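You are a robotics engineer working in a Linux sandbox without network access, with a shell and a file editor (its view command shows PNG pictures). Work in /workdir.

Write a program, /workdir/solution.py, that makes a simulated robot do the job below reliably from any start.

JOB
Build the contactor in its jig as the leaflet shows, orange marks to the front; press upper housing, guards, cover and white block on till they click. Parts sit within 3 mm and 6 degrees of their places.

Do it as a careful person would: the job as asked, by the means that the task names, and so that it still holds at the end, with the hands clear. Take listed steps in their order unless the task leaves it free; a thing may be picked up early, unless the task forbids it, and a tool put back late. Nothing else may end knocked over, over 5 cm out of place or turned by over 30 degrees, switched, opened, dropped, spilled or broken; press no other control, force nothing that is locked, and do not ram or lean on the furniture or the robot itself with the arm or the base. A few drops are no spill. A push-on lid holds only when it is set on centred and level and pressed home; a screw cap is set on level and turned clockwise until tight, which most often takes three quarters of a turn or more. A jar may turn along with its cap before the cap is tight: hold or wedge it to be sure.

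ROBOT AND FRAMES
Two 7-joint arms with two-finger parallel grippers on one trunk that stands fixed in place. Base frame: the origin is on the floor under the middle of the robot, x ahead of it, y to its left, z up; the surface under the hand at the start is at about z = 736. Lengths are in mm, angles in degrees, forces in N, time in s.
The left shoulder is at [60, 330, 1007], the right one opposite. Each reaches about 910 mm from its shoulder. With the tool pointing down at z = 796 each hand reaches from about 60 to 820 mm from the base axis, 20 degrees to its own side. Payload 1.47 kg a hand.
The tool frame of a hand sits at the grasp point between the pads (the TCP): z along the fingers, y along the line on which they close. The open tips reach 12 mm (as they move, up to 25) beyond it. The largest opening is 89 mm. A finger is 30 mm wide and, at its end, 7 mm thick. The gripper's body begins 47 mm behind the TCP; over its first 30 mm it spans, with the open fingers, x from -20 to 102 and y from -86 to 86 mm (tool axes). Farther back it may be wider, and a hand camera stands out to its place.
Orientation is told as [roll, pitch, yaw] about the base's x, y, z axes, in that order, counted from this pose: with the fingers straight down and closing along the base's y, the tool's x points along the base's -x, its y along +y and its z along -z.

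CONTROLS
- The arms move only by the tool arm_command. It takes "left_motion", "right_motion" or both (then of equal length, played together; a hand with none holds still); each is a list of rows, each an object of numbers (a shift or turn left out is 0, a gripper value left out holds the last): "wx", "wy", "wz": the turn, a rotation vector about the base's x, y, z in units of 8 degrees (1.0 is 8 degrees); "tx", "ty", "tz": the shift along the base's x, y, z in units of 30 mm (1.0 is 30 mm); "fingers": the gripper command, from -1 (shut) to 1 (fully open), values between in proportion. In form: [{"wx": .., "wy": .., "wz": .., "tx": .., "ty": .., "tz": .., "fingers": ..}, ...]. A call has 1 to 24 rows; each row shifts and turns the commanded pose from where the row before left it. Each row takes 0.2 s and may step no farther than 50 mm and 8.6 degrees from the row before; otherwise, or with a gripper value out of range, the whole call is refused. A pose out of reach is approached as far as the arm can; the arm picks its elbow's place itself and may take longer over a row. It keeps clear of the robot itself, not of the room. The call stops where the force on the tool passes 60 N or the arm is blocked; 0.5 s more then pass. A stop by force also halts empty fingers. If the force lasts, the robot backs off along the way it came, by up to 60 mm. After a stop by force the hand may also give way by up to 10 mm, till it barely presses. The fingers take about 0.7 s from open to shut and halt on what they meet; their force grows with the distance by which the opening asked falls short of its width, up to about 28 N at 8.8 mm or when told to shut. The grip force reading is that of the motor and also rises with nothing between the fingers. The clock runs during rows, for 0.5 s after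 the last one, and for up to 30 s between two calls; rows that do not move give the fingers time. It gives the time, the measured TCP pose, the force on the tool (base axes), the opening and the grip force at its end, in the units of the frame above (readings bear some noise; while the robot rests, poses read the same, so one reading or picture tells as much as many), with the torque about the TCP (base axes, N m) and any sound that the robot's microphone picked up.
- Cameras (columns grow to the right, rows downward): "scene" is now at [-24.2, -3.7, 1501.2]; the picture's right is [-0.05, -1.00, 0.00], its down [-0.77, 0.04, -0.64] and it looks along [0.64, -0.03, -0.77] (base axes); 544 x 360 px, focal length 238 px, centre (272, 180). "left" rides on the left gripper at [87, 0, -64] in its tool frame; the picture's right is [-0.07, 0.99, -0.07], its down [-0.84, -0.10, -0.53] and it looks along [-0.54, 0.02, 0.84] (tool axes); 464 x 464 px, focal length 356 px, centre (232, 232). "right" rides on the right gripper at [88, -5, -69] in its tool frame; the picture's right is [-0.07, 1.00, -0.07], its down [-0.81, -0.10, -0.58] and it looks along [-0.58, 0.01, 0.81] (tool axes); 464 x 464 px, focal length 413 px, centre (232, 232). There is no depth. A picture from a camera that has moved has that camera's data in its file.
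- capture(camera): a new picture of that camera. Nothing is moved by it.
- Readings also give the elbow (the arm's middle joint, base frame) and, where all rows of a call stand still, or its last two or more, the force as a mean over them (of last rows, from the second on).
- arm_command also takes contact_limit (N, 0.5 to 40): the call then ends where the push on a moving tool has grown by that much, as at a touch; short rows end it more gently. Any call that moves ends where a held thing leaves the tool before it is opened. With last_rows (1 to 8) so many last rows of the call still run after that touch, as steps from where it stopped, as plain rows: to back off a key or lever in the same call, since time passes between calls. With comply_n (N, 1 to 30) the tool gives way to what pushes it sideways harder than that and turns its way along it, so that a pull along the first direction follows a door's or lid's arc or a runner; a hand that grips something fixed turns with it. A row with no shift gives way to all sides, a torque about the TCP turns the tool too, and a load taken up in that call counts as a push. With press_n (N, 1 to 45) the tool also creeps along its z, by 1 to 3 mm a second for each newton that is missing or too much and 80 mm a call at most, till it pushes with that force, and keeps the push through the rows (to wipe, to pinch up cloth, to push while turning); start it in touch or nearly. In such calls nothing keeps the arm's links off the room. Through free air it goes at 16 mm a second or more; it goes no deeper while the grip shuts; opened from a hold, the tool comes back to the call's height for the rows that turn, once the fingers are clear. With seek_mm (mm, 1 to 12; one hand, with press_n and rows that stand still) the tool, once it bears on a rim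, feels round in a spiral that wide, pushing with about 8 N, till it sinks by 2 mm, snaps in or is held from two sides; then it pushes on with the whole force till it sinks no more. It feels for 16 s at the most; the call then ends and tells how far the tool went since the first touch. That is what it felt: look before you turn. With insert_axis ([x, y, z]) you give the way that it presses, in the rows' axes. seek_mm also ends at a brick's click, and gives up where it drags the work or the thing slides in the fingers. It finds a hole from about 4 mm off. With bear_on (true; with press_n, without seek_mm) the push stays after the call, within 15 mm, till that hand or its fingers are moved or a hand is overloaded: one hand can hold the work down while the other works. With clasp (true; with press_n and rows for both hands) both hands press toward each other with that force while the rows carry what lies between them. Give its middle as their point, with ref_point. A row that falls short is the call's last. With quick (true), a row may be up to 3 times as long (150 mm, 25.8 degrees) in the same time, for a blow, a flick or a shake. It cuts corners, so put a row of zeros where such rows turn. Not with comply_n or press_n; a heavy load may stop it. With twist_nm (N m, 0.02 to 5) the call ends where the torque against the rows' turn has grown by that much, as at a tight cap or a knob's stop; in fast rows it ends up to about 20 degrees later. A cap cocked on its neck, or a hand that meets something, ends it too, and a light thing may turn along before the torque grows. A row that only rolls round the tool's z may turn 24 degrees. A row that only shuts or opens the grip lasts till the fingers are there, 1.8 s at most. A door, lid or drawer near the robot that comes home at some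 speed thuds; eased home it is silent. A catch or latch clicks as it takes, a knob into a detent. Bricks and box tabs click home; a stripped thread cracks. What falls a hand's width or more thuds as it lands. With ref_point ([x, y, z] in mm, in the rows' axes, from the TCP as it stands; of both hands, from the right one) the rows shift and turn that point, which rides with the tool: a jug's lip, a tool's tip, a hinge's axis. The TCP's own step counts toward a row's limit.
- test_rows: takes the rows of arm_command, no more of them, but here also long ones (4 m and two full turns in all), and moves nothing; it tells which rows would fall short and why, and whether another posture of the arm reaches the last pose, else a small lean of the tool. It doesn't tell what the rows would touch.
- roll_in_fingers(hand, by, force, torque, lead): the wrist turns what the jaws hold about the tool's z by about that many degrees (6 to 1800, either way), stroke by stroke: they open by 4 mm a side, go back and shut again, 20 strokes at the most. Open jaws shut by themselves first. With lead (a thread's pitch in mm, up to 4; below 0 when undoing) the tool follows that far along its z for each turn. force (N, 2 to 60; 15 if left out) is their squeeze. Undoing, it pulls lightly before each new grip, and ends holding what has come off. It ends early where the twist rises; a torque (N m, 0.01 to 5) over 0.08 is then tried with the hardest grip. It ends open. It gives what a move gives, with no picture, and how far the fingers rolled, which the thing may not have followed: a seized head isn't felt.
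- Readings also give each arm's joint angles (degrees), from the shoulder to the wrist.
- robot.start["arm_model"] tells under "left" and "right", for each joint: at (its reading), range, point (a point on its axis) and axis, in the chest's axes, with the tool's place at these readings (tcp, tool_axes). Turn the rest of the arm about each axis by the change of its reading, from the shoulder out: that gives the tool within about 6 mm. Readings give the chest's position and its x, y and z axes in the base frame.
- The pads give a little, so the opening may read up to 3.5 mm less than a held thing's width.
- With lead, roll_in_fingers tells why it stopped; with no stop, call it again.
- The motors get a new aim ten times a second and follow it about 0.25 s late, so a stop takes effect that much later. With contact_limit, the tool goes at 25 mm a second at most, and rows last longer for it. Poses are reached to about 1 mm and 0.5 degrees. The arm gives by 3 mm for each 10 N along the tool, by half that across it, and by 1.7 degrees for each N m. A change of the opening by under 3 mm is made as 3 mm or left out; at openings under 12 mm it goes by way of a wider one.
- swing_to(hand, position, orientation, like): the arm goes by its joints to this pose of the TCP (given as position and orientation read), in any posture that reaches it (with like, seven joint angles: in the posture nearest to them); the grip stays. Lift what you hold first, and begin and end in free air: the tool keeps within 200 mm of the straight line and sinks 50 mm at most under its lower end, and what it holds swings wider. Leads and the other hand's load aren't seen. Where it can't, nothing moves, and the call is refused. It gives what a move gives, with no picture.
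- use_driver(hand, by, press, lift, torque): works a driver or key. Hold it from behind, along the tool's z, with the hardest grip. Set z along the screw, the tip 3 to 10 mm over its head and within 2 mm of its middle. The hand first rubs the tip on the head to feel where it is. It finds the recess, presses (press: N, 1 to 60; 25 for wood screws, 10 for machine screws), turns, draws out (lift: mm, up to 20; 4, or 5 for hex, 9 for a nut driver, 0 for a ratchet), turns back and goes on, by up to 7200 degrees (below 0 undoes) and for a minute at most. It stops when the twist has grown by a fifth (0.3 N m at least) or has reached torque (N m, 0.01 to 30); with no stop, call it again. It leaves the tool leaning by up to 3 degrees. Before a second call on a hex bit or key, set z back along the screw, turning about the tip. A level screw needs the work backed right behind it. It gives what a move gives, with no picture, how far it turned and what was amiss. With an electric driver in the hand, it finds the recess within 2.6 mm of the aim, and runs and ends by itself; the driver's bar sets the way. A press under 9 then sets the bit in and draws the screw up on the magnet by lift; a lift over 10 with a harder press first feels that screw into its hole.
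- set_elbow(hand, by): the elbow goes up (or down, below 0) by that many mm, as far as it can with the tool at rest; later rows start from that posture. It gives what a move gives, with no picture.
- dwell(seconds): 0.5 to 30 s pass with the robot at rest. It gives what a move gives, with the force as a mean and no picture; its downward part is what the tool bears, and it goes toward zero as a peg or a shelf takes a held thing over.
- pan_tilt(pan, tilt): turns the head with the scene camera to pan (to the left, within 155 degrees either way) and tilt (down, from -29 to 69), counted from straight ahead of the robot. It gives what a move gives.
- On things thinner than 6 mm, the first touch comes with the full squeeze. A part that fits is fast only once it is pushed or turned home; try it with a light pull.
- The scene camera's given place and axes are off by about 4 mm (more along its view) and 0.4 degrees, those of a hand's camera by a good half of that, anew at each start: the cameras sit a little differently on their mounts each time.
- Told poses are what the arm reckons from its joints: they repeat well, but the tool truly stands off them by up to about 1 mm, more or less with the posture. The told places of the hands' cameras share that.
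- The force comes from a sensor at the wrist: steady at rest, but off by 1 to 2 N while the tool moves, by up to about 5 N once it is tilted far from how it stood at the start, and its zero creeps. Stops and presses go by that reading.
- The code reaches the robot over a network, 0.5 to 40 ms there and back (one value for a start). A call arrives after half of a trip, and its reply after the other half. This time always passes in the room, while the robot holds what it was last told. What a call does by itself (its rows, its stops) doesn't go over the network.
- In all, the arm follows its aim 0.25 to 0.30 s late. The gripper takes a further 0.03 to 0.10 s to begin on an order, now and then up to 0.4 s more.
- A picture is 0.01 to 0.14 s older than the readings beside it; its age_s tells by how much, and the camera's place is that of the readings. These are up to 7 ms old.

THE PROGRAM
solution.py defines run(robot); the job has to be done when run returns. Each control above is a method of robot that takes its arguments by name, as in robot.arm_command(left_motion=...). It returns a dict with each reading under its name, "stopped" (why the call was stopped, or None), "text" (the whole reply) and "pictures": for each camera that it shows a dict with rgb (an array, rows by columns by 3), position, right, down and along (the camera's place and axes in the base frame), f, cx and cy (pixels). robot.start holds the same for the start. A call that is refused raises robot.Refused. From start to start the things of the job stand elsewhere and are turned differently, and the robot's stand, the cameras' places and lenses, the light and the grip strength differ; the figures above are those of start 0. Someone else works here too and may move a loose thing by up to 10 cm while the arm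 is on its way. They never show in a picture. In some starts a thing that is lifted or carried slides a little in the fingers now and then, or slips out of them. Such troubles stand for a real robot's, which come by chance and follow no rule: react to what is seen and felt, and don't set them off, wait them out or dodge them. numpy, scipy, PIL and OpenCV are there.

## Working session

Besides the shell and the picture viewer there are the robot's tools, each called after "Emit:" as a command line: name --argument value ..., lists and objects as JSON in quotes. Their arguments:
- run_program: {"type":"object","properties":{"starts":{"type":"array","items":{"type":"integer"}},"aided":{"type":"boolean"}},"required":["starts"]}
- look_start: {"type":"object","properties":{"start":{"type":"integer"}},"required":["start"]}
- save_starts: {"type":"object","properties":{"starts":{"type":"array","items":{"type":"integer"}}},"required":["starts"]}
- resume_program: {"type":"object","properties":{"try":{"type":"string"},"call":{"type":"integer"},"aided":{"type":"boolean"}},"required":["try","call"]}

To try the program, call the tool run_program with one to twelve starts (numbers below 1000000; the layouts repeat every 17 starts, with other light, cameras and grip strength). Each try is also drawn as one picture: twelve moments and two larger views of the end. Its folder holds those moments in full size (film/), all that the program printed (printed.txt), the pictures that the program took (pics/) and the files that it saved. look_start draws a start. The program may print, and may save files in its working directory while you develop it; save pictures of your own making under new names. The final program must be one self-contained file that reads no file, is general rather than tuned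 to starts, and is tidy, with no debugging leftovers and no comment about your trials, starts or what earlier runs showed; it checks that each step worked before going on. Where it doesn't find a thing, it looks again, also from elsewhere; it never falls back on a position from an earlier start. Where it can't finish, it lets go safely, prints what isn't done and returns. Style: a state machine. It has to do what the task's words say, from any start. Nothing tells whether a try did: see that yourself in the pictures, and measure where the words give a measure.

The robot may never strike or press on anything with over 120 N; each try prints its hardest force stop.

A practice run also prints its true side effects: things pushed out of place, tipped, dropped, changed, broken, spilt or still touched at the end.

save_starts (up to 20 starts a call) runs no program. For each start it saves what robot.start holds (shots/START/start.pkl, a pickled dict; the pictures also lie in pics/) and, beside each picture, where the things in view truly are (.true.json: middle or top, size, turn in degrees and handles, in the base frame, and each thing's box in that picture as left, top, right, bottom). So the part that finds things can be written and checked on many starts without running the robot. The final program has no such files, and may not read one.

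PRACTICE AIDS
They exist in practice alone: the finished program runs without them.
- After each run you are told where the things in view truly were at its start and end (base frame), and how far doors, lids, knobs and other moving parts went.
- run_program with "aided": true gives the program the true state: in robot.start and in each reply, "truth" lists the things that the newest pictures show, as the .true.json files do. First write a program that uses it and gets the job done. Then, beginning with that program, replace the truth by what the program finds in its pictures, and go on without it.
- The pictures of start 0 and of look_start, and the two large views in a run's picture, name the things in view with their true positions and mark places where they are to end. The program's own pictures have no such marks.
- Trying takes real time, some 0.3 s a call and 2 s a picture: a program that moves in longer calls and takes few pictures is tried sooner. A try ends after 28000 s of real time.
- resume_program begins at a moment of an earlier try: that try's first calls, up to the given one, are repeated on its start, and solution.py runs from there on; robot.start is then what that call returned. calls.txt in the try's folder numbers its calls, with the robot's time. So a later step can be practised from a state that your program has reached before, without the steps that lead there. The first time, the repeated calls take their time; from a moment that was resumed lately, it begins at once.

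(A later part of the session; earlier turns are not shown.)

```bash
cd /workdir && ls && ls runs | tail -20 && wc -l src/*.py && cat src/f_job.py
```

```text
build.sh
dev
pics
runs
shots
solution.py
src
start0
view
012_start2
012_start7
013_start103
013_start105
013_start106
013_start108
013_start110
013_start111
013_start112
013_start113
013_start114
013_start116
013_start117
013_start118
014_start119
014_start124
014_start125
014_start130
014_start132
014_start135
  188 src/a_geometry.py
  136 src/b_parts.py
  399 src/c_vision.py
  187 src/d_arm.py
  126 src/e_plan.py
  604 src/f_job.py
 1640 total


# ---------------------------------------------------------------- what is where

SEEN, SURE = 0.3, 0.55
TIPPINGS = [Z * 0, X * 90, Y * 90, X * 180, X * -90, Y * -90]


class Bench:
    """What the robot knows of the bench. Parts are loose, built in, or lost (then with their last known pose)."""

    def __init__(self):
        self.scale = 0.97
        self.jig, self.trays = None, []
        self.loose, self.built, self.lost = [], [], []

    @property
    def step(self):
        return STEPS[len(self.built)]

    @property
    def things(self):
        return [self.jig, *self.trays, *self.loose, *self.built] if self.jig else []

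    def others(self, body):
        return [thing for thing in self.things if thing is not body]

    def surroundings(self, but=None):
        return Surroundings([Body(TABLE, pose(Z * (self.floor - FLOOR))), *self.others(but)])

    @property
    def floor(self):
        """The height on which the parts stand in their trays."""
        return self.jig.pose[2, 3] + FLOOR - PLATE * self.scale

    @property
    def top(self):
        return max(body.corners[:, 2].max() for body in [self.jig, *self.built])

    @property
    def guide(self):
        return next(body for body in [self.jig, *self.built] if body.shape is self.step.guide)

    @property
    def seat(self):
        x, y, _ = self.guide.point((*self.step.place[:2], self.guide.shape.high[2]))
        return upright(x, y, self.jig.point(self.step.place)[2], yaw_of(self.guide.pose))

    def seat_for(self, where):
        """The seat, turned the way that is nearest to a pose of the part."""
        twist = yaw_of(where) - yaw_of(self.seat)
        return self.seat @ upright(0, 0, 0, twist - wrap(twist, self.step.part.period) * (self.step.part.shape is not SPRING))

    def is_seated(self, body):
        seated = body.copy(self.seat_for(body.pose))
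        miss, angle = body.middle - seated.middle, length(turn_of((inverse(seated.pose) @ body.pose)[:3, :3]))
        LOG('seated?', miss, angle)  #dev
        return (body.shape is self.step.part.shape and length(miss[:2]) < 2.4 and angle < 5
                and -4.5 < miss[2] < 2.6 + bool(self.step.part.press))

    def is_in_the_way(self, body):
        return (abs(apply(inverse(self.jig.pose), body.point(body.shape.points))[:, :2]) < LOWER.high[:2] + 10).all(1).any()

    def seats(self, body):
        lift = self.top + 14 - self.seat[2, 3]
        return [Target(0, where, lift, True) for where in same_poses(self.step.part, self.seat) if body.shape is self.step.part.shape]

    def stopovers(self, body):
        """Poses on the freest spot of each tray: the nearer to upright, the cheaper."""
        points, targets = self.surroundings(body).points[:, :2], []
        for tray in self.trays:
            spots = tray.point([(x, y, 0) for x in range(-80, 81, 10) for y in range(-60, 61, 10)])
            spot = max(spots, key=lambda spot: min(70, length(points - spot[:2]).min()) - spot[0] / 20)
            for tipping in TIPPINGS if length(points - spot[:2]).min() > body.shape.high[:2].max() else []:
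                undone = any(abs(hold.axis @ tipping) == length(tipping) for hold in PARTS[body.shape].holds)
                cost = length(tipping) / 4.5 + 10 * (not undone) + length(spot - body.middle) / 100
                targets += [Target(cost, pose(spot) @ where, 25, False) for where in spun(resting(body, tipping), 360, 30)]
        return targets

    def lose(self, body):
        for group in (self.loose, self.built):
            if body in group:
                group.remove(body)
        self.lost.append(body)

    def take_stock(self, views):
        """Counts as lost each part that should show in the pictures and does not."""
        def is_gone(body):
            return exposure(views, body, self.things) > 0.55 and agreement(views, body, self.things) < 0.15

        for body in filter(is_gone, list(self.loose)):
            LOG.body('GONE', body)  #dev
            self.lose(body)
        while self.built and is_gone(self.built[-1]):
            LOG.body('GONE built', self.built[-1])  #dev
            self.lose(self.built[-1])

    def grounded(self, places):
        """The places, let down on the table, the trays or the jig."""
        places[:, 2] = self.floor - FLOOR
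        for thing in (*self.trays, self.jig):
            places[(abs(apply(inverse(thing.pose), places)) < thing.shape.high * self.scale)[:, :2].all(1), 2] = thing.pose[2, 3]
        return places

    def clearance(self, body):
        """How far the body is above the table, the trays or the jig."""
        return (body.corners - self.grounded(body.corners))[:, 2].min()

    def settled(self, body):
        """The body, laid exactly on its face if it is about there. Of a spring's like poses, the one with its y level."""
        if body.shape is SPRING:
            axis = body.pose[:3, 2] * np.copysign(1, body.pose[2, 2])
            across = unit(np.cross(Z, axis) + 1e-6 * Y)
            body = body.copy(pose(body.middle - axis * SPRING.middle[2] * body.scale, np.column_stack([np.cross(across, axis), across, axis])))
        face = max(*body.pose[:3, :3].T, *-body.pose[:3, :3].T, key=lambda axis: axis[2])
        flat = body.copy(swing(body.middle, np.degrees(np.cross(face, Z))) @ body.pose)
        is_flat = gap(body, flat) < 2 and abs(self.clearance(flat)) < 2.5
        return flat.copy(raised(flat.pose, -self.clearance(flat))) if is_flat else body

    def recognise(self, views, guess):
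        """Tells which way up and round a guessed part lies. Returns it, or None if it is not there."""
        fits = [best_fit(views, jostled(flip), (3, 3, 3, 8, 8, 8), self.things, enough=0.7) for flip in flipped(guess)]
        LOG('  flips', *('%.2f/%.0f/%.0f' % (s, evidence(views, b, self.things), self.clearance(b)) for s, b in fits))  #dev
        bodies = [body for score, body in fits if score > 0.4 and self.clearance(body) > -5 and
                  all(length(thing.middle - body.middle) > 6 for thing in self.things if thing.shape is body.shape)]
        if not bodies:
            return None
        body = max(bodies, key=lambda body: evidence(views, body, self.things))
        if PARTS[body.shape].period == 360:
            face_forward(views, body, self.things)
        LOG.body('IDENT', body)  #dev
        return self.settled(body)

    def guesses(self, views, body, centre):
        """Yields agreements and poses for a lost part: as it was, lying flat, leaning on something, fallen on the work."""
        parts, supports = [*self.loose, *self.built], [self.jig, *self.trays]
        yield best_fit(views, jostled(body), (3, 3, 3, 5, 5, 5), self.things, enough=SURE)
        places, flat = self.grounded(grid(body.shape, centre, 150)), []
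        for tipping, period in zip(TIPPINGS, (1, 180) if body.shape is SPRING else (180, 360, 360, 180)):
            flat.append(locate(views, body, spun(resting(body, tipping), period), places, parts, supports))
        flat.sort(key=first, reverse=True)
        yield from flat[:2]
        if flat[0][0] > 0.08:
            places = grid(body.shape, flat[0][1].middle + Z * 4, body.shape.radius / 2, 9)
            yield locate(views, body, tumbled(body), places, beneath=self.things, rise=10, tilt=15, count=20)
        if length((centre - self.jig.middle)[:2]) < 90:
            height = (self.top - self.floor) / 2 + 10
            places = grid(body.shape, (*self.jig.middle[:2], self.floor + height + 10), 55, height)
            twins = [part for part in parts if part.shape is body.shape]
            yield locate(views, body, tumbled(body), places, twins, self.things, rise=10, tilt=15, count=20)


# ---------------------------------------------------------------- the job

HEAD_TURNS = [(0, 50), (0, 58), (12, 50), (-12, 50), (0, 42)]
BENCH_HEIGHT, FARTHEST = 740, 830
ASIDE, AHEAD = 38, 0
TRIAL_SHIFTS = [(0, 0), (2.5, 0), (-2.5, 0), (0, 2.5), (0, -2.5)]
PRESS_LOADS = (10, 20, 30, 38, 44, 48, 48)
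MOST_TRIES = 14


class Stuck(Exception):
    """The job cannot go on."""


class Job:
    """The state machine. Each state is a method that returns the next state."""

    def __init__(self, robot):
        self.robot, self.bench = robot, Bench()
        self.arms = [Arm(robot, 'left'), Arm(robot, 'right')]
        self.head_turns = list(HEAD_TURNS)
        self.arm = self.body = self.held = self.plan = None
        self.surveyed = self.misses = 0
        self.tries = [0] * len(STEPS)

    @property
    def clicked(self):
        """Whether as many clicks have been heard as are due with the present part."""
        return sum(arm.clicks for arm in self.arms) >= sum(bool(step.part.press) for step in STEPS[:len(self.bench.built) + 1])

    @property
    def holding(self):
        return self.arm.opening > max(0, self.plan.grip.width - SQUEEZE) + 2.5

    def count_try(self, worth=1):
        self.tries[len(self.bench.built)] += worth
        if max(self.tries) > MOST_TRIES:
            raise Stuck(f'the {self.bench.step.part.name} does not go in')

    def use(self, arm):
        if self.arm not in (None, arm):
            self.rest(ASIDE)
        self.arm = arm

    def rest(self, outward):
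        self.cross(self.arm.rest_pose(outward))
        self.arm.straighten(outward)

    def cross(self, goal, **options):
        """Moves the working hand to the goal, over whatever stands on the way. Returns why it stopped early, or None."""
        arm = self.arm
        line = np.linspace(arm.aim[:2, 3], goal[:2, 3], 40)
        margin = 105 + 2.5 * (180 - min(tilt_of(arm.aim), tilt_of(goal)))
        top = max((thing.corners[:, 2].max() for thing in self.bench.things
                   if length(line - thing.middle[:2]).min() < thing.shape.radius + margin), default=0)
        load = np.vstack([body.corners for body in fingers_at(20) + fingers_at(70) + [self.held] * bool(self.held)])
        level = top + 12 - min((load @ tool[2, :3]).min() for tool in arm.path([goal]))
        return arm.move(*(arm.eased(raised(end, level - end[2, 3])) for end in (arm.aim, goal) if end[2, 3] < level), goal, **options)

    def travel(self, goal, **options):
        """The same, with a second go from a fresh posture if the joints run out. Returns whether the hand got there."""
        if 'out of reach' in (self.cross(goal, **options) or '') and not self.arm.is_at(goal):
            self.rest(AHEAD)
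            self.cross(goal, **options)
        return self.arm.is_at(goal)

    def look_at(self, point, distance, winding, lean=0, opening=WIDEST):
        arm, surroundings = self.arm, self.bench.surroundings()
        for more in range(0, 300, 20):
            tool = arm.viewpoint(point, distance + more, winding, lean)
            if not surroundings.crowding(raised(tool, -15), opening):
                break
        self.travel(tool, opening=opening, rest=2)
        return arm.look()

    def look_round(self, point, distance=330):
        windings = (50, 170, 290) if self.arm.winding(self.arm.aim) < 180 else (290, 170, 50)
        return [self.look_at(point, distance, winding) for winding in windings]

    def make_plan(self, bodies):
        bench = self.bench
        for targets_of, limit in ((bench.seats, 16), (bench.stopovers, 80)):
            plans = [(plan_transfer(self.arms, body, targets_of(body), bench.surroundings(body), limit), body) for body in bodies]
            if any(plan for plan, _ in plans):
                self.plan, self.body = min((option for option in plans if option[0]), key=lambda option: option[0].cost)
                LOG('plan %.1f grip %.1f' % (self.plan.cost, self.plan.grip.cost), self.plan.arm.hand, self.plan.grip.width, self.plan.opening, self.plan.grip.pose[:3, 2:].T.ravel(), self.plan.target.is_seat or 'STOPOVER%.0f' % tilt_of(self.plan.target.pose))  #dev
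                return
        raise Stuck(f'the {PARTS[bodies[0].shape].name} cannot be gripped where it lies')

    def lower(self, tool):
        """Lowers the held part toward a tool pose and lets the lead-ins guide it. Returns whether it got there."""
        arm, lead, goal = self.arm, self.bench.step.part.lead, tool
        arm.move(raised(tool, self.plan.target.lift), raised(tool, lead + 3), step=4, contact_limit=5)
        unloaded, level = arm.read('force'), tool[2, 3]
        for _ in range(4):
            arm.feel(raised(tool, -3), step=1.2)
            touch = arm.tool[2, 3]
            LOG('  lower', (arm.tool - tool)[:3, 3])  #dev
            if touch < level + 1 or not self.holding:
                break
            for load in (4, 7, 9, 9, 9):
                if arm.bear(apply(arm.tool, self.held.pose[:3, 3]), unloaded + Z * load) or arm.tool[2, 3] < touch - 1.2:
                    break
            tool = pose((*arm.tool[:2, 3], level), tool[:3, :3])
            arm.move(raised(tool, arm.tool[2, 3] - level), loaded=True)
            if arm.tool[2, 3] > touch - 0.4:
                break
        miss = (arm.tool - goal)[:3, 3]
        return length(miss[:2]) < 6 and miss[2] < max(min(3, lead / 2), lead - 12)

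    def release(self, where, gap):
        self.arm.set_opening(self.plan.grip.width + gap)
        self.body, self.held = Body(self.held.shape, where, self.bench.scale), None
        self.bench.loose.append(self.body)
        self.arm.move(raised(self.arm.aim, 30), step=10)

    def identify(self, guess):
        """Looks at a guess from close by and from all sides. Returns the part as it lies, if it is there."""
        views = self.look_round(guess.middle, 215)
        LOG.keep('ident', views, [guess], self.bench.things, built=len(self.bench.built))  #dev
        return self.bench.recognise(views, guess)

    # ---- states

    def clear_view(self):
        for arm in self.arms:
            self.use(arm)
        return self.look_over_bench

    def look_over_bench(self):
        """Finds the jig and the trays with the head camera."""
        self.use(None)
        if not self.head_turns:
            raise Stuck('the jig and its trays were not found')
        pan, tilt = self.head_turns.pop(0)
        self.robot.pan_tilt(pan=pan, tilt=tilt)
        view = View(self.robot.capture(camera='scene')['pictures']['scene'])
        bench, found = Bench(), []
        for shape in (MAGNET_TRAY, JIG, TOP_TRAY):
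            places = grid(shape, (600, 0, BENCH_HEIGHT - shape.low[2]), 500)
            score, body = locate([view], Body(shape, np.eye(4), bench.scale), spun(), places, found, rise=0)
            LOG('scene', score)  #dev
            if score < 0.22 or found and length(body.middle - found[-1].middle) > 420:
< truncated lines 334-345 >
...= self.arm, bench.jig, []
        for distance, winding, lean in ((330, 40, 0), (215, 40, 20), (215, 150, 0), (330, 270, 15), (215, 270, 0)):
            views.append(self.look_at(jig.middle, distance, winding, lean, opening=75))
            score, jig = locate(views[-1:], jig, [pose(rotation=jig.pose[:3, :3])], grid(JIG, jig.pose[:3, 3], 50), rise=20, count=2)
            if score < 0.2:
                return self.look_over_bench
        arm.cast = np.median([view.cast for view in views], 0)
        gauge(views, jig)
        clear = face_forward(views, jig)
        LOG.keep('calibrate', views, [jig])  #dev
        LOG('jig', jig.pose[:3, 3], yaw_of(jig.pose), jig.scale * 100, agreement(views, jig), clear, arm.lens[:3, 3])  #dev
        if agreement(views, jig) < 0.65 or clear < 0.3:
            return self.look_over_bench
        if self.surveyed:
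            arm.match((jig.pose - bench.jig.pose)[:3, 3])
            bench.jig.scale = bench.scale = (bench.scale + jig.scale) / 2
        else:
            bench.jig, bench.scale = jig, jig.scale
        return self.survey

    def survey(self):
        """Finds the parts on the next tray."""
        bench, found = self.bench, []
        tray = bench.trays[self.surveyed]
        tray.pose[2, 3], tray.scale = bench.floor, bench.scale
        views = self.look_round(tray.point(Z * 15))
        fit(views, [(tray, tray.pose, (20, 20, 0, 0, 0, 5))], blur=12)
        for part in sorted(TRAY_PARTS[tray.shape], key=lambda part: -part.shape.radius):
            unseen = Body(part.shape, tray.pose, bench.scale)
            score, body = locate(views, unseen, spun(period=180 if part.period > 90 else 1),
                                 grid(part.shape, tray.pose[:3, 3], 170), found, rise=0.7)
            if body: LOG.body('survey %.2f' % score, body)  #dev
            if score < SEEN:
                bench.lose(unseen)
                continue
            if part.period == 360:
                face_forward(views, body, [tray, *found])
            found.append(body)
        if len(found) < len(TRAY_PARTS[tray.shape]) / 2:
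            return self.look_over_bench
        fit(views, [(tray, tray.pose, (20, 20, 0, 0, 0, 5))], found, blur=4)
        tray.pose = max(tray.pose, tray.pose @ HALF_TURN, key=lambda where: evidence(views, tray.copy(where), found))
        LOG.keep('survey', views, [tray, *found])  #dev
        bench.loose += found
        self.surveyed += 1
        return self.calibrate if self.surveyed < len(bench.trays) else self.choose

    def choose(self):
        """Picks the next part of the leaflet, or one that has fallen in its way, and the arm that takes it."""
        bench = self.bench
        if len(bench.built) == len(STEPS):
            return self.finish
        LOG('=====', len(bench.built), bench.step.part.name, self.tries[len(bench.built)])  #dev
        if bench.lost:
            return self.find
        self.count_try()
        strays = [body for body in bench.loose if bench.is_in_the_way(body)]
        if len(strays) == 1 and bench.is_seated(strays[0]):
            self.body = strays[0]
            return self.inspect
        self.make_plan(strays or [body for body in bench.loose if body.shape is bench.step.part.shape])
        self.use(self.plan.arm)
        return self.approach

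    def approach(self):
        """Measures the part from close by."""
        arm, body, others = self.arm, self.body, self.bench.others(self.body)
        winding = arm.winding(self.plan.body.pose @ self.plan.grip.pose)
        aside = min((w for w in (winding - 90, winding + 90) if 25 < w < 335), key=lambda w: abs(w - arm.winding(arm.aim)))
        views = [self.look_at(body.middle, 205, w) for w in (aside, winding)]
        tilt = 3 * (abs(body.pose[2, :3]).max() < 0.99999)
        score, seen = best_fit(views, jostled(body, angle=0), (4, 4, 0.7 + tilt, tilt, tilt, 4), others, enough=SURE - 0.1)
        LOG.body('close %.2f' % score, seen)  #dev
        LOG.keep('close', views, [seen], others)  #dev
        if score < SEEN:
            self.bench.lose(body)
            return self.choose
        body.pose = seen.pose
        if PARTS[body.shape].period == 360 and face_forward(views, body, others) < 0.2:
            face_forward(self.look_round(body.middle, 205), body, others)
        self.make_plan([body])
        return self.grasp if self.plan.arm is arm else self.choose

    def grasp(self):
        """Makes sure that the part is still there, takes it and lifts it off."""
        arm, plan, body, bench = self.arm, self.plan, self.plan.body, self.bench
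        tool = body.pose @ plan.grip.pose
        height = body.corners[:, 2].max() + 5 - min(apply(tool, f.corners)[:, 2].min() for f in fingers_at(plan.grip.width))
        above = pose(height * unit(Z - tool[2, 1] * tool[:3, 1])) @ tool
        if not self.travel(arm.eased(raised(above, max(0, arm.aim[2, 3] - above[2, 3] - 20))), opening=plan.opening):
            return self.choose
        if arm.move(above, step=5, contact_limit=5):
            return self.back_out
        view, seen = arm.look(), body.copy()
        fit([view], [(seen, pose(body.middle), (2, 2, 0, 0, 0, 2))], blur=3)
        LOG('hover %.2f' % agreement([view], seen), seen.middle - body.middle, (inverse(above) @ arm.tool)[:3, 3])  #dev
        LOG.keep('hover', [view], [seen])  #dev
        if agreement([view], seen, bench.others(self.body)) < 0.2 or gap(seen, body) > 4:
            return self.choose
        arm.feel(tool, step=2.5)
        where = inverse(arm.tool) @ body.pose
        LOG('grasp', (inverse(tool) @ arm.tool)[:3, 3])  #dev
        if not arm.is_at(raised(tool, np.clip((arm.tool - tool)[2, 3], 0, max(0, plan.grip.depth - 9)))):
            return self.back_out
        arm.set_opening(plan.grip.width - SQUEEZE)
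        LOG('grip', arm.opening - plan.grip.width)  #dev
        if abs(arm.opening - plan.grip.width) > 2.5:
            return self.back_out
        bench.loose.remove(self.body)
        self.held = Body(body.shape, where, bench.scale, riding=True)
        self.held.pose = pose(Y * (self.held.copy(inverse(plan.grip.pose)).middle - self.held.middle)) @ where
        self.misses = 0
        arm.move(raised(above, 15), step=10, rest=0)
        return self.carry

    def back_out(self):
        """Gives up a grasp that met something else than expected."""
        self.arm.set_opening(self.plan.opening)
        self.arm.move(raised(self.arm.aim, 40), step=10)
        self.bench.lose(self.body)
        return self.choose

    def carry(self):
        target = self.plan.target
        goal = raised(target.pose @ inverse(self.held.pose), target.lift)
        LOG.sabotage('carry', goal)  #dev
        arrived = self.holding and self.travel(goal, step=30, rest=2)
        if not self.holding:
            return self.dropped
        if not arrived:
            self.count_try(3)
            return self.take_back
        return self.align

    def align(self):
        """Measures the part in the fingers, where it may have slid, and its guide below in one picture."""
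        arm, held, bench = self.arm, self.held, self.bench
        view = arm.look()
        score, seen = best_fit([view], [held], (3, 0.5, 0.4, 1, 4, 1))
        LOG('align %.2f' % score, (seen.pose - held.pose)[:3, 3], turn_of((seen.pose @ inverse(held.pose))[:3, :3]))  #dev
        LOG.keep('align', [view], [seen, bench.guide], bench.built, prior=held.pose, guide=bench.guide.pose)  #dev
        if held.shape is not SPRING:
            slides = [held.copy(pose(-arm.tool[2, :3] * drop) @ swing(Z * 15, Y * angle) @ held.pose)
                      for angle in (0, 7, -7, 15, -15) for drop in (0, 3, 6, 9)]
            slid_score, slid = best_fit([view], slides, (3, 1, 3, 3, 5, 2), enough=0.7)
            if slid_score > max(score + 0.15, 0.45):
                LOG('SLID %.2f' % slid_score, slid.middle - held.middle, turn_of((slid.pose @ inverse(held.pose))[:3, :3]))  #dev
                held.pose = slid.pose
            elif score < 0.2 and self.plan.target.is_seat:
                return self.take_back
            else:
                held.pose = blend(held.pose, seen.pose, max(0, score))
        LOG.body('held', held.copy(arm.tool @ held.pose))  #dev
        if not self.plan.target.is_seat:
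            return self.set_down
        guide = bench.guide
        score, seen = best_fit([view], [guide], (2, 2, 0.3, 0, 0, 2), [held, *bench.others(guide)])
        LOG('guide %.2f' % score, (inverse(guide.pose) @ seen.pose)[:3, 3])  #dev
        guide.pose = blend(guide.pose, seen.pose, np.clip(1.3 * score, 0, 1))
        return self.insert

    def insert(self):
        """Lowers the part into its seat, and lets go only once it is down."""
        arm, held = self.arm, self.held
        seat = self.bench.seat_for(arm.tool @ held.pose)
        tool = seat @ inverse(held.pose)
        tool = LOG.spoil(tool)  #dev
        is_down = self.lower(pose(turn(Z * heading_of(tool))[:, :2] @ TRIAL_SHIFTS[self.misses]) @ tool)
        if not self.holding:
            return self.dropped
        if not is_down:
            self.misses += 1
            arm.move(raised(arm.aim, self.bench.step.part.lead), step=5)
            return self.carry if self.misses < len(TRIAL_SHIFTS) else self.take_back
        LOG('insert', self.misses, (inverse(seat) @ arm.tool @ held.pose)[:3, 3])  #dev
        self.release(seat, 5)
        return self.inspect

    def inspect(self):
        """Checks in two pictures that the part sits in its seat."""
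        arm, body, bench = self.arm, self.body, self.bench
        winding = arm.winding(arm.aim)
        views = [self.look_at(body.middle, 205, w) for w in (winding, winding + np.copysign(90, 180 - winding))]
        score, seen = best_fit(views, jostled(body), (3, 3, 3, 3, 3, 3), bench.others(body), enough=SURE - 0.1)
        if PARTS[body.shape].period == 360:
            face_forward(views, seen, bench.others(body))
        LOG.body('built %.2f' % score, seen)  #dev
        LOG.keep('inspect', views, [seen], bench.others(body))  #dev
        if score < SEEN:
            bench.lose(body)
            return self.choose
        body.pose = seen.pose
        if not bench.is_seated(body):
            return self.choose
        if not self.clicked:
            return self.press
        bench.loose.remove(body)
        bench.built.append(body)
        return self.choose

    def press(self):
        """Presses the part straight down, harder and harder, until it clicks."""
        body, press = self.body, self.bench.step.part.press
        if not press:
            raise Stuck('a part that had clicked home has come loose')
        self.count_try(2)
        arm, tool = plan_press(self.arms, body, self.arm)
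        self.use(arm)
        if not self.travel(raised(tool, 22), opening=press.opening * body.scale, rest=3):
            return self.inspect
        unloaded = arm.read('force')
        arm.feel(raised(tool, -5), limit=3)
        LOG('top', (arm.tool - tool)[:3, 3])  #dev
        if length((arm.tool - tool)[:3, 3]) < 4.5:
            for load in PRESS_LOADS:
                if arm.bear(body.point(Z * press.height), unloaded + Z * load, firmly=True) or self.clicked:
                    break
            arm.bear(body.point(Z * press.height), unloaded, firmly=True)
        LOG('top after', (arm.tool - tool)[:3, 3], 'clicked', self.clicked)  #dev
        for _ in range(2):
            arm.move(raised(tool, 22), step=8)
        return self.inspect

    def take_back(self):
        """Sends the held part back to a tray, to be gripped anew."""
        grip = self.plan.grip._replace(pose=inverse(self.held.pose))
        target = plan_setting(self.arm, grip, self.bench.stopovers(self.plan.body), self.bench.surroundings(), 80)[1]
        self.plan = self.plan._replace(target=target or Target(0, self.plan.body.pose, 25, False))
        LOG('TAKE BACK', bool(target))  #dev
        return self.carry

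    def set_down(self):
        where = self.plan.target.pose
        tool = where @ inverse(self.held.pose)
        self.arm.move(raised(tool, 20), contact_limit=5)
        self.arm.feel(raised(tool, -6), limit=3)
        LOG('set down', (self.arm.tool - tool)[:3, 3])  #dev
        self.release(where, 14)
        return self.choose

    def dropped(self):
        bench, where = self.bench, self.arm.tool @ self.held.pose
        LOG('DROPPED', where[:3, 3], self.arm.opening)  #dev
        where[2, 3] = bench.seat[2, 3] if length((where - bench.seat)[:2, 3]) < 10 else bench.floor
        bench.lose(Body(self.held.shape, where, bench.scale))
        self.held = None
        self.arm.move(self.arm.eased(raised(self.arm.aim, 40)), step=10)
        return self.choose

    def find(self):
        """Looks for a lost part where it was last known, then farther off."""
        bench = self.bench
        body = bench.lost[0]
        last = np.array([*body.middle[:2], bench.floor + 15])
        ring = [last + turn(Z * angle) @ X * 230 for angle in range(0, 360, 60)]
        visited = []
        for centre in sorted([last, *(thing.middle for thing in (bench.jig, *bench.trays))], key=lambda p: length(p - last)) + ring:
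            if any(length(centre - other) < 60 for other in visited) or centre[0] > FARTHEST:
                continue
            visited.append(centre)
            self.use(min(self.arms, key=lambda arm: length(centre - arm.shoulder) - 60 * (arm is self.arm)))
            views = self.look_round(centre)
            bench.take_stock(views)
            LOG.keep('find', views, [body], bench.things, centre=centre, built=len(bench.built))  #dev
            for score, guess in bench.guesses(views, body, centre):
                if guess: LOG.body('  guess %.2f' % score, guess)  #dev
                found = score > 0.22 and self.identify(guess)
                if found:
                    bench.lost.remove(body)
                    bench.loose.append(found)
                    return self.choose
        raise Stuck(f'the {PARTS[body.shape].name} is nowhere to be seen')

    def give_up(self):
        """Lays down what the hand holds and tells what is left to do."""
        print('Not built in:', ', '.join(step.part.name for step in STEPS[len(self.bench.built):]))
        if self.held:
            self.take_back()
            self.travel(raised(self.plan.target.pose @ inverse(self.held.pose), self.plan.target.lift), step=30)
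            self.set_down()
        return self.finish

    def finish(self):
        self.use(None)


def run(robot):
    robot = LOG.wrap(robot)  #dev
    job = Job(robot)
    LOG.job = job  #dev
    state, fallback = job.clear_view, job.give_up
    while state:
        try:
            state = state()
        except (Stuck, robot.Refused) as trouble:
            print('The job cannot go on:', trouble)
            LOG('STUCK', trouble)  #dev
            state, fallback = fallback, None
```

```bash
cd /workdir && cat src/e_plan.py
```

```text
# ---------------------------------------------------------------- choosing a grip

class Grip(NamedTuple):
    """The tool's pose in the part's frame, the width between the pads, and how deep they reach."""
    cost: float
    pose: np.ndarray
    width: float
    depth: float


class Target(NamedTuple):
    """A pose to bring a part to, from a height above it: its seat, or a place on a tray to grip it anew."""
    cost: float
    pose: np.ndarray
    lift: float
    is_seat: bool


class Plan(NamedTuple):
    cost: float
    arm: Arm
    body: Body
    grip: Grip
    opening: float
    target: Target


def tool_axes(closing, lean):
    along = turn(closing * lean) @ (Y if closing[2] else -Z)
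    return np.column_stack([np.cross(closing, along), closing, along])


def grips_on(body):
    """The ways to take a part from above or from the side, the firmest first."""
    grips = []
    for (rank, hold), flip, lean in product(enumerate(PARTS[body.shape].holds), (1, -1), range(-180, 180, 5)):
        axes, half = tool_axes(flip * hold.axis, lean), np.multiply(hold.size, body.scale / 2)
        if body.pose[2, :3] @ axes[:, 2] < -0.3:
            width = 2 * half @ hold.axis
            entry = Z * (hold.top * body.scale - half[2]) - axes[:, 2] / (abs(axes[:, 2]) / half).max()
            for depth, aside in product(np.arange(hold.depth * body.scale, 3.5, -1.2), (0, -5, 5, -10, 10)):
                cost = 2 * rank + 7 * (1 - depth / hold.depth / body.scale) + abs(aside) / 5
                grips.append(Grip(cost, pose(entry + axes @ (aside, 0, depth - tip_reach(width)), axes), width, depth))
    return sorted(grips, key=first)


class Surroundings:
    """The things that the hand has to keep clear of."""

    def __init__(self, things):
        self.things = things
        self.points = np.vstack([thing.point(thing.shape.points[::3]) for thing in things])
        self.corners = np.unique(np.vstack([Z, *(thing.corners for thing in things if thing.shape in PARTS)]), axis=0)

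    def distances(self, tool, openings):
        """Yields the hand's distances from things; those from what the parts stand on count for more."""
        fingers = [finger.copy(tool @ finger.pose) for opening in openings for finger in fingers_at(min(opening, WIDEST))]
        palm = Body(PALM, tool)
        hand = np.vstack([*(finger.point(FINGER.points) for finger in fingers), palm.corners])
        for thing in self.things:
            yield thing.distance(hand) * (1 if thing.shape in PARTS else 1.7)
        yield palm.distance(self.points) - 3
        for finger in fingers:
            yield finger.distance(self.corners)

    def crowding(self, tool, *openings):
        """A cost that grows as the hand comes near things."""
        room = 3.5
        for distance in self.distances(tool, openings):
            room = min(room, distance)
            if room < 0.3:
                return np.inf
        return (3.5 - room) ** 2 / 2


def same_poses(part, where):
    return [where @ upright(0, 0, 0, yaw) for yaw in range(0, 360, part.period)]


def cheapest(options, extra, limit):
    """The best (cost, item) under the limit, once an extra cost is added that is only worked out where it matters."""
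    best = limit, None
    for cost, item in sorted(options, key=first):
        if cost < best[0]:
            best = min(best, (cost + extra(item), item), key=first)
    return best


def plan_setting(arm, grip, targets, surroundings, limit):
    """The cheapest of the targets for a part in this grip."""
    tools = [(target, target.pose @ grip.pose) for target in targets if target.cost < limit]
    options = [(target.cost + arm.strain(tool, target.lift), target) for target, tool in tools if tool[2, 2] < -0.3]
    return cheapest(options, lambda target: surroundings.crowding(target.pose @ grip.pose, grip.width, grip.width + 5), limit)


def plan_transfer(arms, body, targets, surroundings, limit):
    """The cheapest way under the limit for one of the arms to take the body to one of the targets, or None."""
    best, itself, least = None, Surroundings([body.copy(np.eye(4))]), min((t.cost for t in targets), default=limit)
    sources = same_poses(PARTS[body.shape], body.pose)
    for grip, arm in product(grips_on(body), arms):
        cost = grip.cost + (length(body.middle - arm.shoulder) - min(length(body.middle - a.shoulder) for a in arms)) / 50
        if cost + least >= limit:
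            continue
        strains = [arm.strain(source @ grip.pose, 30) for source in sources]
        taking, way = cheapest(
            [(strain + (14 - gap) / 6, (source, grip.width + gap)) for strain, source in zip(strains, sources) for gap in (14, 7)],
            lambda way: surroundings.crowding(way[0] @ grip.pose, grip.width, way[1]), limit - cost - least)
        if way and itself.crowding(grip.pose, grip.width + 3) < np.inf:
            setting, target = plan_setting(arm, grip, targets, surroundings, limit - cost - taking)
            if target:
                limit = cost + taking + setting
                best = Plan(limit, arm, body.copy(way[0]), grip, way[1], target)
    return best


def plan_press(arms, body, working):
    """The arm, and its tool's pose, with the fingertips set on the body where it is pressed home."""
    press, options = PARTS[body.shape].press, []
    for arm, flip, lean in product(arms, (1, -1), range(-20, 21, 5)):
        axes = tool_axes(flip * press.axis, lean)
        corner = axes @ (-13 * np.sign(axes[2, 0].round(3)), 0, tip_reach(press.opening * body.scale))
        tool = upright(*body.point(Z * press.height), yaw_of(body.pose)) @ pose(-corner, axes)
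        options.append((arm.strain(tool, 22) + abs(lean) + 3 * (arm is not working), arm, tool))
    return min(options, key=first)[1:]
```

```bash
cd /workdir && cat src/a_geometry.py src/b_parts.py
```

```text
from contextlib import suppress
from functools import cache, cached_property
from itertools import product
from typing import NamedTuple

import cv2
import numpy as np
from scipy.spatial.transform import Rotation

X, Y, Z = np.eye(3)
HALF_TURN = np.diag([-1.0, -1, 1, 1])


# ---------------------------------------------------------------- poses

def turn(vector):
    """Rotation matrix of a rotation vector in degrees."""
    return Rotation.from_rotvec(vector, degrees=True).as_matrix()


def turn_of(matrix):
    """Rotation vector, in degrees, of a rotation matrix."""
    return Rotation.from_matrix(matrix).as_rotvec(degrees=True)


def pose(position=(0, 0, 0), rotation=None):
    result = np.eye(4)
    result[:3, 3] = position
    if rotation is not None:
        result[:3, :3] = rotation
    return result


def upright(x, y, z, yaw):
    return pose((x, y, z), turn(Z * yaw))


def inverse(p):
    return pose(-p[:3, :3].T @ p[:3, 3], p[:3, :3].T)


def apply(p, points):
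    return np.asarray(points) @ p[:3, :3].T + p[:3, 3]


def raised(p, height):
    return pose(Z * height) @ p


def swing(pivot, vector):
    """The motion that turns things about a point."""
    return pose(pivot, turn(vector)) @ pose(-pivot)


def blend(p, other, share):
    return pose(p[:3, 3] + share * (other - p)[:3, 3], turn(share * turn_of(other[:3, :3] @ p[:3, :3].T)) @ p[:3, :3])


def first(pair):
    return pair[0]


def yaw_of(p):
    return np.degrees(np.arctan2(p[1, 0], p[0, 0]))


def tilt_of(p):
    return np.degrees(np.arccos(np.clip(p[2, 2], -1, 1)))


def wrap(angle, period=360):
    return (angle + period / 2) % period - period / 2


def length(vector):
    return np.linalg.norm(vector, axis=-1)


def unit(vector):
    return vector / np.maximum(length(vector), 1e-9)[..., None]


# ---------------------------------------------------------------- solid models

def outline(size, z, at=(0, 0)):
    """A level rectangle (size is a pair) or circle (size is a diameter), anticlockwise."""
    if np.ndim(size):
        points = np.array([(-1, -1), (1, -1), (1, 1), (-1, 1)]) * size / 2
    else:
        angles = np.arange(16) * np.pi / 8
        points = np.column_stack([np.cos(angles), np.sin(angles)]) * size / 2
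    return np.column_stack([points + at, np.full(len(points), z)])


def block(colour, size, low, high, at=(0, 0), top=None):
    """A box or cylinder, tapered if its top has another size."""
    return [(colour, outline(size, low, at), outline(top or size, high, at))]


def walls(colour, outer, inner, low, high, top=None, mouth=None):
    """A hollow box or tube as mitred walls; top and mouth are its outer and inner size above."""
    rims = [(outline(outer, low), outline(inner, low)), (outline(top or outer, high), outline(mouth or inner, high))]
    return [(colour, *(np.array([out[i - 1], out[i], ins[i], ins[i - 1]]) for out, ins in rims))
            for i in range(len(rims[0][0]))]


def blocks(colour, size, low, high, xs, ys=(0,), top=None):
    return [piece for x in xs for y in ys for piece in block(colour, size, low, high, (x, y), top)]


class Shape:
    """Convex pieces that rays can be cast at, with sample points along their edges.

    The first piece has the main colour. Pieces of a colour listed as rounded have no edges to look for.
    """

    def __init__(self, pieces, spacing=1.5, rounded=()):
        normals, anchors, colours, first, ends = [], [], [], [], []
        for colour, low, high in pieces:
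            low_next, high_next = np.roll(low, -1, 0), np.roll(high, -1, 0)
            first.append(len(normals))
            normals += [-Z, Z, *unit(np.cross(low_next - low, high - low))]
            anchors += [low[0], high[0], *low]
            colours += [colour] * (len(low) + 2)
            if colour not in rounded:
                ends += [*zip(low, low_next), *zip(high, high_next), *zip(low, high)]
        self.normals, self.colours, self.first = np.array(normals), np.array(colours), np.array(first)
        self.offsets = (self.normals * anchors).sum(1)
        self.piece = np.searchsorted(self.first, np.arange(len(normals)), 'right') - 1
        self.ends = np.array(ends)
        spans = self.ends[:, 1] - self.ends[:, 0]
        counts = (length(spans) / spacing + 0.6).astype(int)
        edge = np.repeat(np.arange(len(spans)), counts)
        share = np.concatenate([(np.arange(n) + 0.5) / max(n, 1) for n in counts])
        points = self.ends[edge, 0] + spans[edge] * share[:, None]
        keep = np.unique(points.round(2), axis=0, return_index=True)[1]
        self.edge, self.share = edge[keep], share[keep]
        self.points, self.tangents = points[keep], unit(spans[edge[keep]])
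        self.low, self.high = self.ends.min((0, 1)), self.ends.max((0, 1))
        self.middle = (self.low + self.high) / 2
        self.radius = length(self.high - self.low) / 2
        self.grain = 0.06 * self.radius + 0.6
        self.colour = pieces[0][0]

    def cast(self, eye, targets, faces=True):
        """Distance from the eye to the first hit toward each target, and the face that is hit."""
        slope = unit(targets - eye).astype(np.float32) @ self.normals.T.astype(np.float32)
        slope[slope == 0] = 1e-9
        reach = (self.offsets - self.normals @ eye).astype(np.float32) / slope
        entering = np.where(slope < 0, reach, np.float32(-np.inf))
        enter = np.maximum.reduceat(entering, self.first, 1)
        leave = np.minimum.reduceat(np.where(slope > 0, reach, np.float32(np.inf)), self.first, 1)
        enter[(enter > leave) | (enter < 0)] = 1e6
        if not faces:
            return enter.min(1)
        entering[self.piece != enter.argmin(1)[:, None]] = -np.inf
        return enter.min(1), entering.argmax(1)

    def distance(self, points):
        """About how far each point is outside the shape; below zero inside it."""
        return np.maximum.reduceat(points @ self.normals.T - self.offsets, self.first, 1).min(1)

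    def visible_edges(self, eye, among=None):
        """Indices of the edge samples that show from the eye, and how plainly each does."""
        among = np.arange(len(self.points)) if among is None else among
        points = self.points[among]
        side = unit(np.cross(self.tangents[among], points - eye)) * 0.06
        depth_a, face_a = self.cast(eye, points + side)
        depth_b, face_b = self.cast(eye, points - side)
        in_front = abs(np.minimum(depth_a, depth_b) - length(points - eye)) < 0.7
        bend = 1 - (self.normals[face_a] * self.normals[face_b]).sum(1)
        weight = np.where(bend > 0.2, 0.5 * np.minimum(bend, 1), 0.3 * (abs(depth_a - depth_b) > 3))
        weight[(self.colours[face_a] != self.colours[face_b]) | (np.maximum(depth_a, depth_b) > 1e5)] = 1
        shown = in_front & (weight > 0)
        return among[shown], weight[shown]

    def visible_faces(self, eye, count):
        """A grid of sight lines over the shape: where they land, and the colour there."""
        along = unit(self.middle - eye)
        across = unit(np.cross(along, (1, 0.01, 0.02)))
        axes = np.array([across, np.cross(along, across)])
        rays = self.ends.reshape(-1, 3) - eye
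        spread = rays @ axes.T / (rays @ along)[:, None]
        grid = np.linspace(spread.min(0), spread.max(0), 2 * count + 1)[1::2]
        rays = unit(along + np.stack(np.meshgrid(*grid.T), -1).reshape(-1, 2) @ axes)
        depth, face = self.cast(eye, eye + rays)
        hit = depth < 1e5
        return eye + rays[hit] * depth[hit, None], self.colours[face[hit]]


# ---------------------------------------------------------------- the things of the job

# Range of each colour in logarithms of red over green, blue over green, and brightness over the picture's.
COLOURS = {
    'black': ((-0.13, -0.04, -9), (0.07, 0.13, 0)), 'steel': ((-0.11, -0.05, -9), (0.08, 0.1, 0.3)),
    'grey': ((-0.06, -0.05, -0.5), (0.05, 0.05, 0.8)), 'label': ((-0.06, -0.08, -0.3), (0.05, 0.05, 9)),
    'white': ((-0.05, -0.12, 0), (0.07, 0.04, 9)), 'silver': ((-0.15, -0.06, -0.4), (0.05, 0.15, 9)),
    'wire': ((-0.07, -0.05, -0.4), (0.05, 0.05, 0.5)), 'sky': ((-0.35, 0.11, -0.4), (-0.08, 0.3, 9)),
    'red': ((0.5, -0.85, -9), (9, 0.35, 9)), 'orange': ((0.12, -9, -9), (9, 0.1, 9)),
    'copper': ((0.12, -9, -9), (1.25, -0.15, 9)), 'yellow': ((0.05, -9, -9), (0.9, -0.25, 9)),
    'brass': ((-0.03, -9, -9), (0.3, -0.2, 9)), 'green': ((-9, -9, -9), (-0.2, -0.15, 9)),
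    'blue': ((-9, 0.33, -9), (-0.15, 9, 9))}


def both(value):
    return -value, value


# Nominal sizes in mm. Origin under the middle, x along the contactor, its front toward -y.
POLES = (-24, 0, 24)
POST_X = 37
RAIL_Y = 24
PLATE = 10
FLOOR = 4

JIG = Shape(
    block('white', (157.8, 102.4), -PLATE, -1) + block('white', (157.8, 102.4), -1, 0, top=(155.8, 100.4))
    + walls('white', (110.1, 72.3), (97.6, 59.6), 0, 7, mouth=(99.9, 61.9))
    + block('orange', (40, 7.1), 0, 0.05, (0, -43.6)) + blocks('steel', 8, 0, 4, both(68), both(41.5)),
    spacing=3, rounded=['steel'])
MAGNET_TRAY = Shape(
    block('white', (259.6, 219.6), -FLOOR, 0) + walls('white', (259.6, 219.6), (253.6, 213.6), 0, 12)
    + blocks('steel', 6, 0, 10, (38, 82), [-61.3]), spacing=5)
TOP_TRAY = Shape(block('sky', (265, 228), -FLOOR, 0) + walls('sky', (265, 228), (259, 222), 0, 6), spacing=5)
LOWER = Shape(
    block('black', (96, 58), 0, 4) + walls('black', (96, 58), (87.2, 49.3), 4, 17)
    + walls('black', (91.1, 53.1), (87.2, 49.3), 17, 21)
    + walls('black', (91.1, 53.1), (87.2, 49.3), 21, 23, top=(87.21, 49.31))
    + walls('black', (61.8, 19.9), (57.5, 15.5), 4, 14, mouth=(59.9, 17.8))
    + blocks('black', 6.2, 4, 22, both(POST_X)) + blocks('black', 6.2, 22, 25, both(POST_X), top=3)
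    + block('orange', (40, 0.1), 8, 14.7, (0, -29)), spacing=2.5)
CORE = Shape(
    block('steel', (56, 14), 0, 10) + block('steel', (14, 14), 10, 29) + block('steel', (14, 14), 29, 30, top=(12, 12))
    + blocks('steel', (9, 14), 10, 29, both(23.5)) + blocks('steel', (9, 14), 29, 30, both(23.5), top=(7, 12))
    + blocks('copper', (2.2, 12), 30, 30.05, both(23.5)))
COIL = Shape(
    walls('white', (35.8, 41.8), (17.1, 17.1), 26.2, 28) + walls('white', (35.8, 41.8), (17.1, 17.1), 0, 1.8)
    + walls('white', (19, 19), (17.1, 17.1), 1.8, 26.2) + walls('yellow', (31, 36), (19, 19), 1.8, 26.2)
    + block('brass', (6, 5), 28, 28.05, (11, 17)) + block('brass', (6, 5), 28, 28.05, (-11, -17)), rounded=['yellow'])
SPRING = Shape(block('wire', 10.8, 0, 47.6), spacing=1)
ARMATURE = Shape(
    block('red', (85.6, 15.6), 14.5, 19) + block('red', (69.6, 9.7), 19, 31.5)
    + blocks('red', (6.3, 9.7), 31.5, 35.6, both(31.65)) + blocks('red', (6.3, 9.7), 35.6, 38.3, both(31.65), top=(3.5, 6.9))
    + blocks('red', (14.9, 9.7), 31.5, 35.6, both(12)) + blocks('red', (14.9, 9.7), 35.6, 38.3, both(12), top=(12.1, 6.9))
    + block('steel', (55.6, 13.6), 7.8, 14.5) + blocks('steel', (9, 13.6), 0, 7.8, both(23.3))
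    + block('steel', (13.6, 13.6), 0, 7.8))
UPPER = Shape(
    walls('grey', (96, 58), (70.8, 11.2), 46, 48.2) + walls('grey', (96, 58), (92, 54), 0, 46)
    + block('black', (91, 53), 45.8, 46) + blocks('black', (74, 5), 48.2, 52.8, [0], both(RAIL_Y))
    + blocks('black', (74, 5), 52.8, 54, [0], both(RAIL_Y), top=(71.6, 2.6))
    + blocks('brass', (7.2, 12.3), 48.2, 48.25, POLES, both(15.5)) + blocks('grey', (5.3, 5.3), 48.2, 51.1, both(35), both(13))
    + block('orange', (40, 0.1), 1.5, 7.8, (0, -29)) + block('label', (50, 0.1), 16.8, 32.7, (0, -29)), spacing=2.5)
BRIDGE = Shape(
    block('copper', (7.8, 26.9), 4, 13.4) + block('copper', (7.8, 26.9), 13.4, 13.9, top=(6.8, 25.9))
    + blocks('silver', (7.8, 7.7), 0, 4, [0], both(9.6)), spacing=1)
GUARD = Shape(block('blue', (77.7, 8.7), 0, 23) + blocks('black', 5.5, 23, 23.05, POLES), spacing=1.2)
COVER = Shape(block('black', (80, 36), 0, 33.7) + walls('black', (29.2, 23.2), (25.5, 19.5), 33.7, 37.8, mouth=(27.5, 21.6)))
AUXILIARY = Shape(
    block('white', (39.8, 29.8), 4.8, 23) + block('white', (39.8, 29.8), 23, 24, top=(37.8, 27.8))
    + block('white', (24, 18), 0, 4.8) + block('green', (12.1, 8.1), 24, 24.05)
    + blocks('silver', 4.9, 24, 24.05, both(13), both(9)))


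class Hold(NamedTuple):
    """A box of the part that the pads can take: their closing axis, its size and top, and how deep they best reach."""
    axis: np.ndarray
    size: tuple
    top: float
    depth: float


class Press(NamedTuple):
    """Where the fingertips press a part home: their closing axis, their opening, and the height of the face."""
    axis: np.ndarray
    opening: float
    height: float


class Part(NamedTuple):
    """period is the turn after which it looks the same; lead how far above its seat it first engages."""
    name: str
    shape: Shape
    holds: list
    period: float
    lead: float
    press: Press = None


class Step(NamedTuple):
    """A part, its place in the jig, and the shape that guides it there."""
    part: Part
    place: tuple
    guide: Shape


PARTS = {part.shape: part for part in [
    Part('lower housing', LOWER, [Hold(Y, (96, 58, 17), 17, 8), Hold(Z, (91, 53, 23), 23, 15)], 360, 7),
    Part('core', CORE, [Hold(Y, (56, 14, 30), 30, 15), Hold(X, (56, 14, 30), 30, 12)], 180, 11),
    Part('coil', COIL, [Hold(Y, (35.8, 41.8, 28), 28, 10), Hold(X, (35.8, 41.8, 28), 28, 10)], 180, 20),
    Part('spring', SPRING, [Hold(Y, (10.8, 10.8, 32), 47.6, 14), Hold(Z, (10.8, 10.8, 47.6), 47.6, 9)], 30, 22),
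    Part('armature', ARMATURE, [Hold(Y, (69.6, 9.7, 16.6), 35.6, 13), Hold(X, (69.6, 9.7, 16.6), 35.6, 12),
                                Hold(X, (55.6, 13.6, 14.5), 14.5, 12)], 180, 7),
    Part('upper housing', UPPER, [Hold(Y, (96, 58, 48.2), 48.2, 22), Hold(Z, (74, 53, 54), 54, 15)], 360, 11,
         Press(Y, 21, 48.2)),
    Part('contact bridge', BRIDGE, [Hold(Y, (7.8, 26.9, 13.9), 13.9, 8), Hold(X, (7.8, 26.9, 13.9), 13.9, 10)], 180, 7),
    Part('guard', GUARD, [Hold(X, (77.7, 8.7, 23), 23, 14), Hold(Y, (77.7, 8.7, 23), 23, 9)], 180, 6, Press(X, 0, 23)),
    Part('cover', COVER, [Hold(Y, (80, 36, 33.7), 33.7, 9), Hold(X, (80, 36, 33.7), 33.7, 18)], 180, 16, Press(X, 38, 33.7)),
    Part('white block', AUXILIARY, [Hold(Y, (39.8, 29.8, 19), 24, 14), Hold(X, (39.8, 29.8, 19), 24, 14)], 180, 5,
         Press(X, 0, 24))]}

STEPS = [Step(PARTS[shape], place, guide) for shape, place, guide in [
    (LOWER, (0, 0, 0), JIG), (CORE, (0, 0, 4), LOWER), (COIL, (0, 0, 14), CORE),
    *((SPRING, (x, 0, 4), LOWER) for x in both(POST_X)), (ARMATURE, (0, 0, 37.6), LOWER), (UPPER, (0, 0, 17), LOWER),
    *((BRIDGE, (x, 0, 65.6), UPPER) for x in POLES), *((GUARD, (0, y, 65), UPPER) for y in both(RAIL_Y)),
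    (COVER, (0, 0, 65), UPPER), (AUXILIARY, (0, 0, 99), COVER)]]
TRAY_PARTS = {MAGNET_TRAY: [step.part for step in STEPS[:6]], TOP_TRAY: [step.part for step in STEPS[6:]]}

FINGER = Shape(
    block('black', (30.3, 1.5), 6, 38, (0, 0.75)) + block('black', (22.5, 1.5), 2, 6, (0, 0.75), top=(30.3, 1.5))
    + block('black', (30.3, 5.5), 4, 38, (0, 4.25)) + block('black', (25.4, 5.5), 0.5, 4, (0, 4.25), top=(30.3, 5.5))
    + block('black', (17, 5.5), 7.5, 38, (0, 9.75)) + block('black', (24, 20), 36, 75, (0, 11), top=(24, 22)), spacing=2)
PALM = Shape(block('black', (44, 172), -77, -47) + block('black', (40, 40), -85, -47, (84, 0))
             + block('black', (76, 110), -150, -77) + block('black', (100, 100), -250, -150), spacing=100)
TABLE = Shape(block('green', (4000, 4000), -300, 0), spacing=4000)
```

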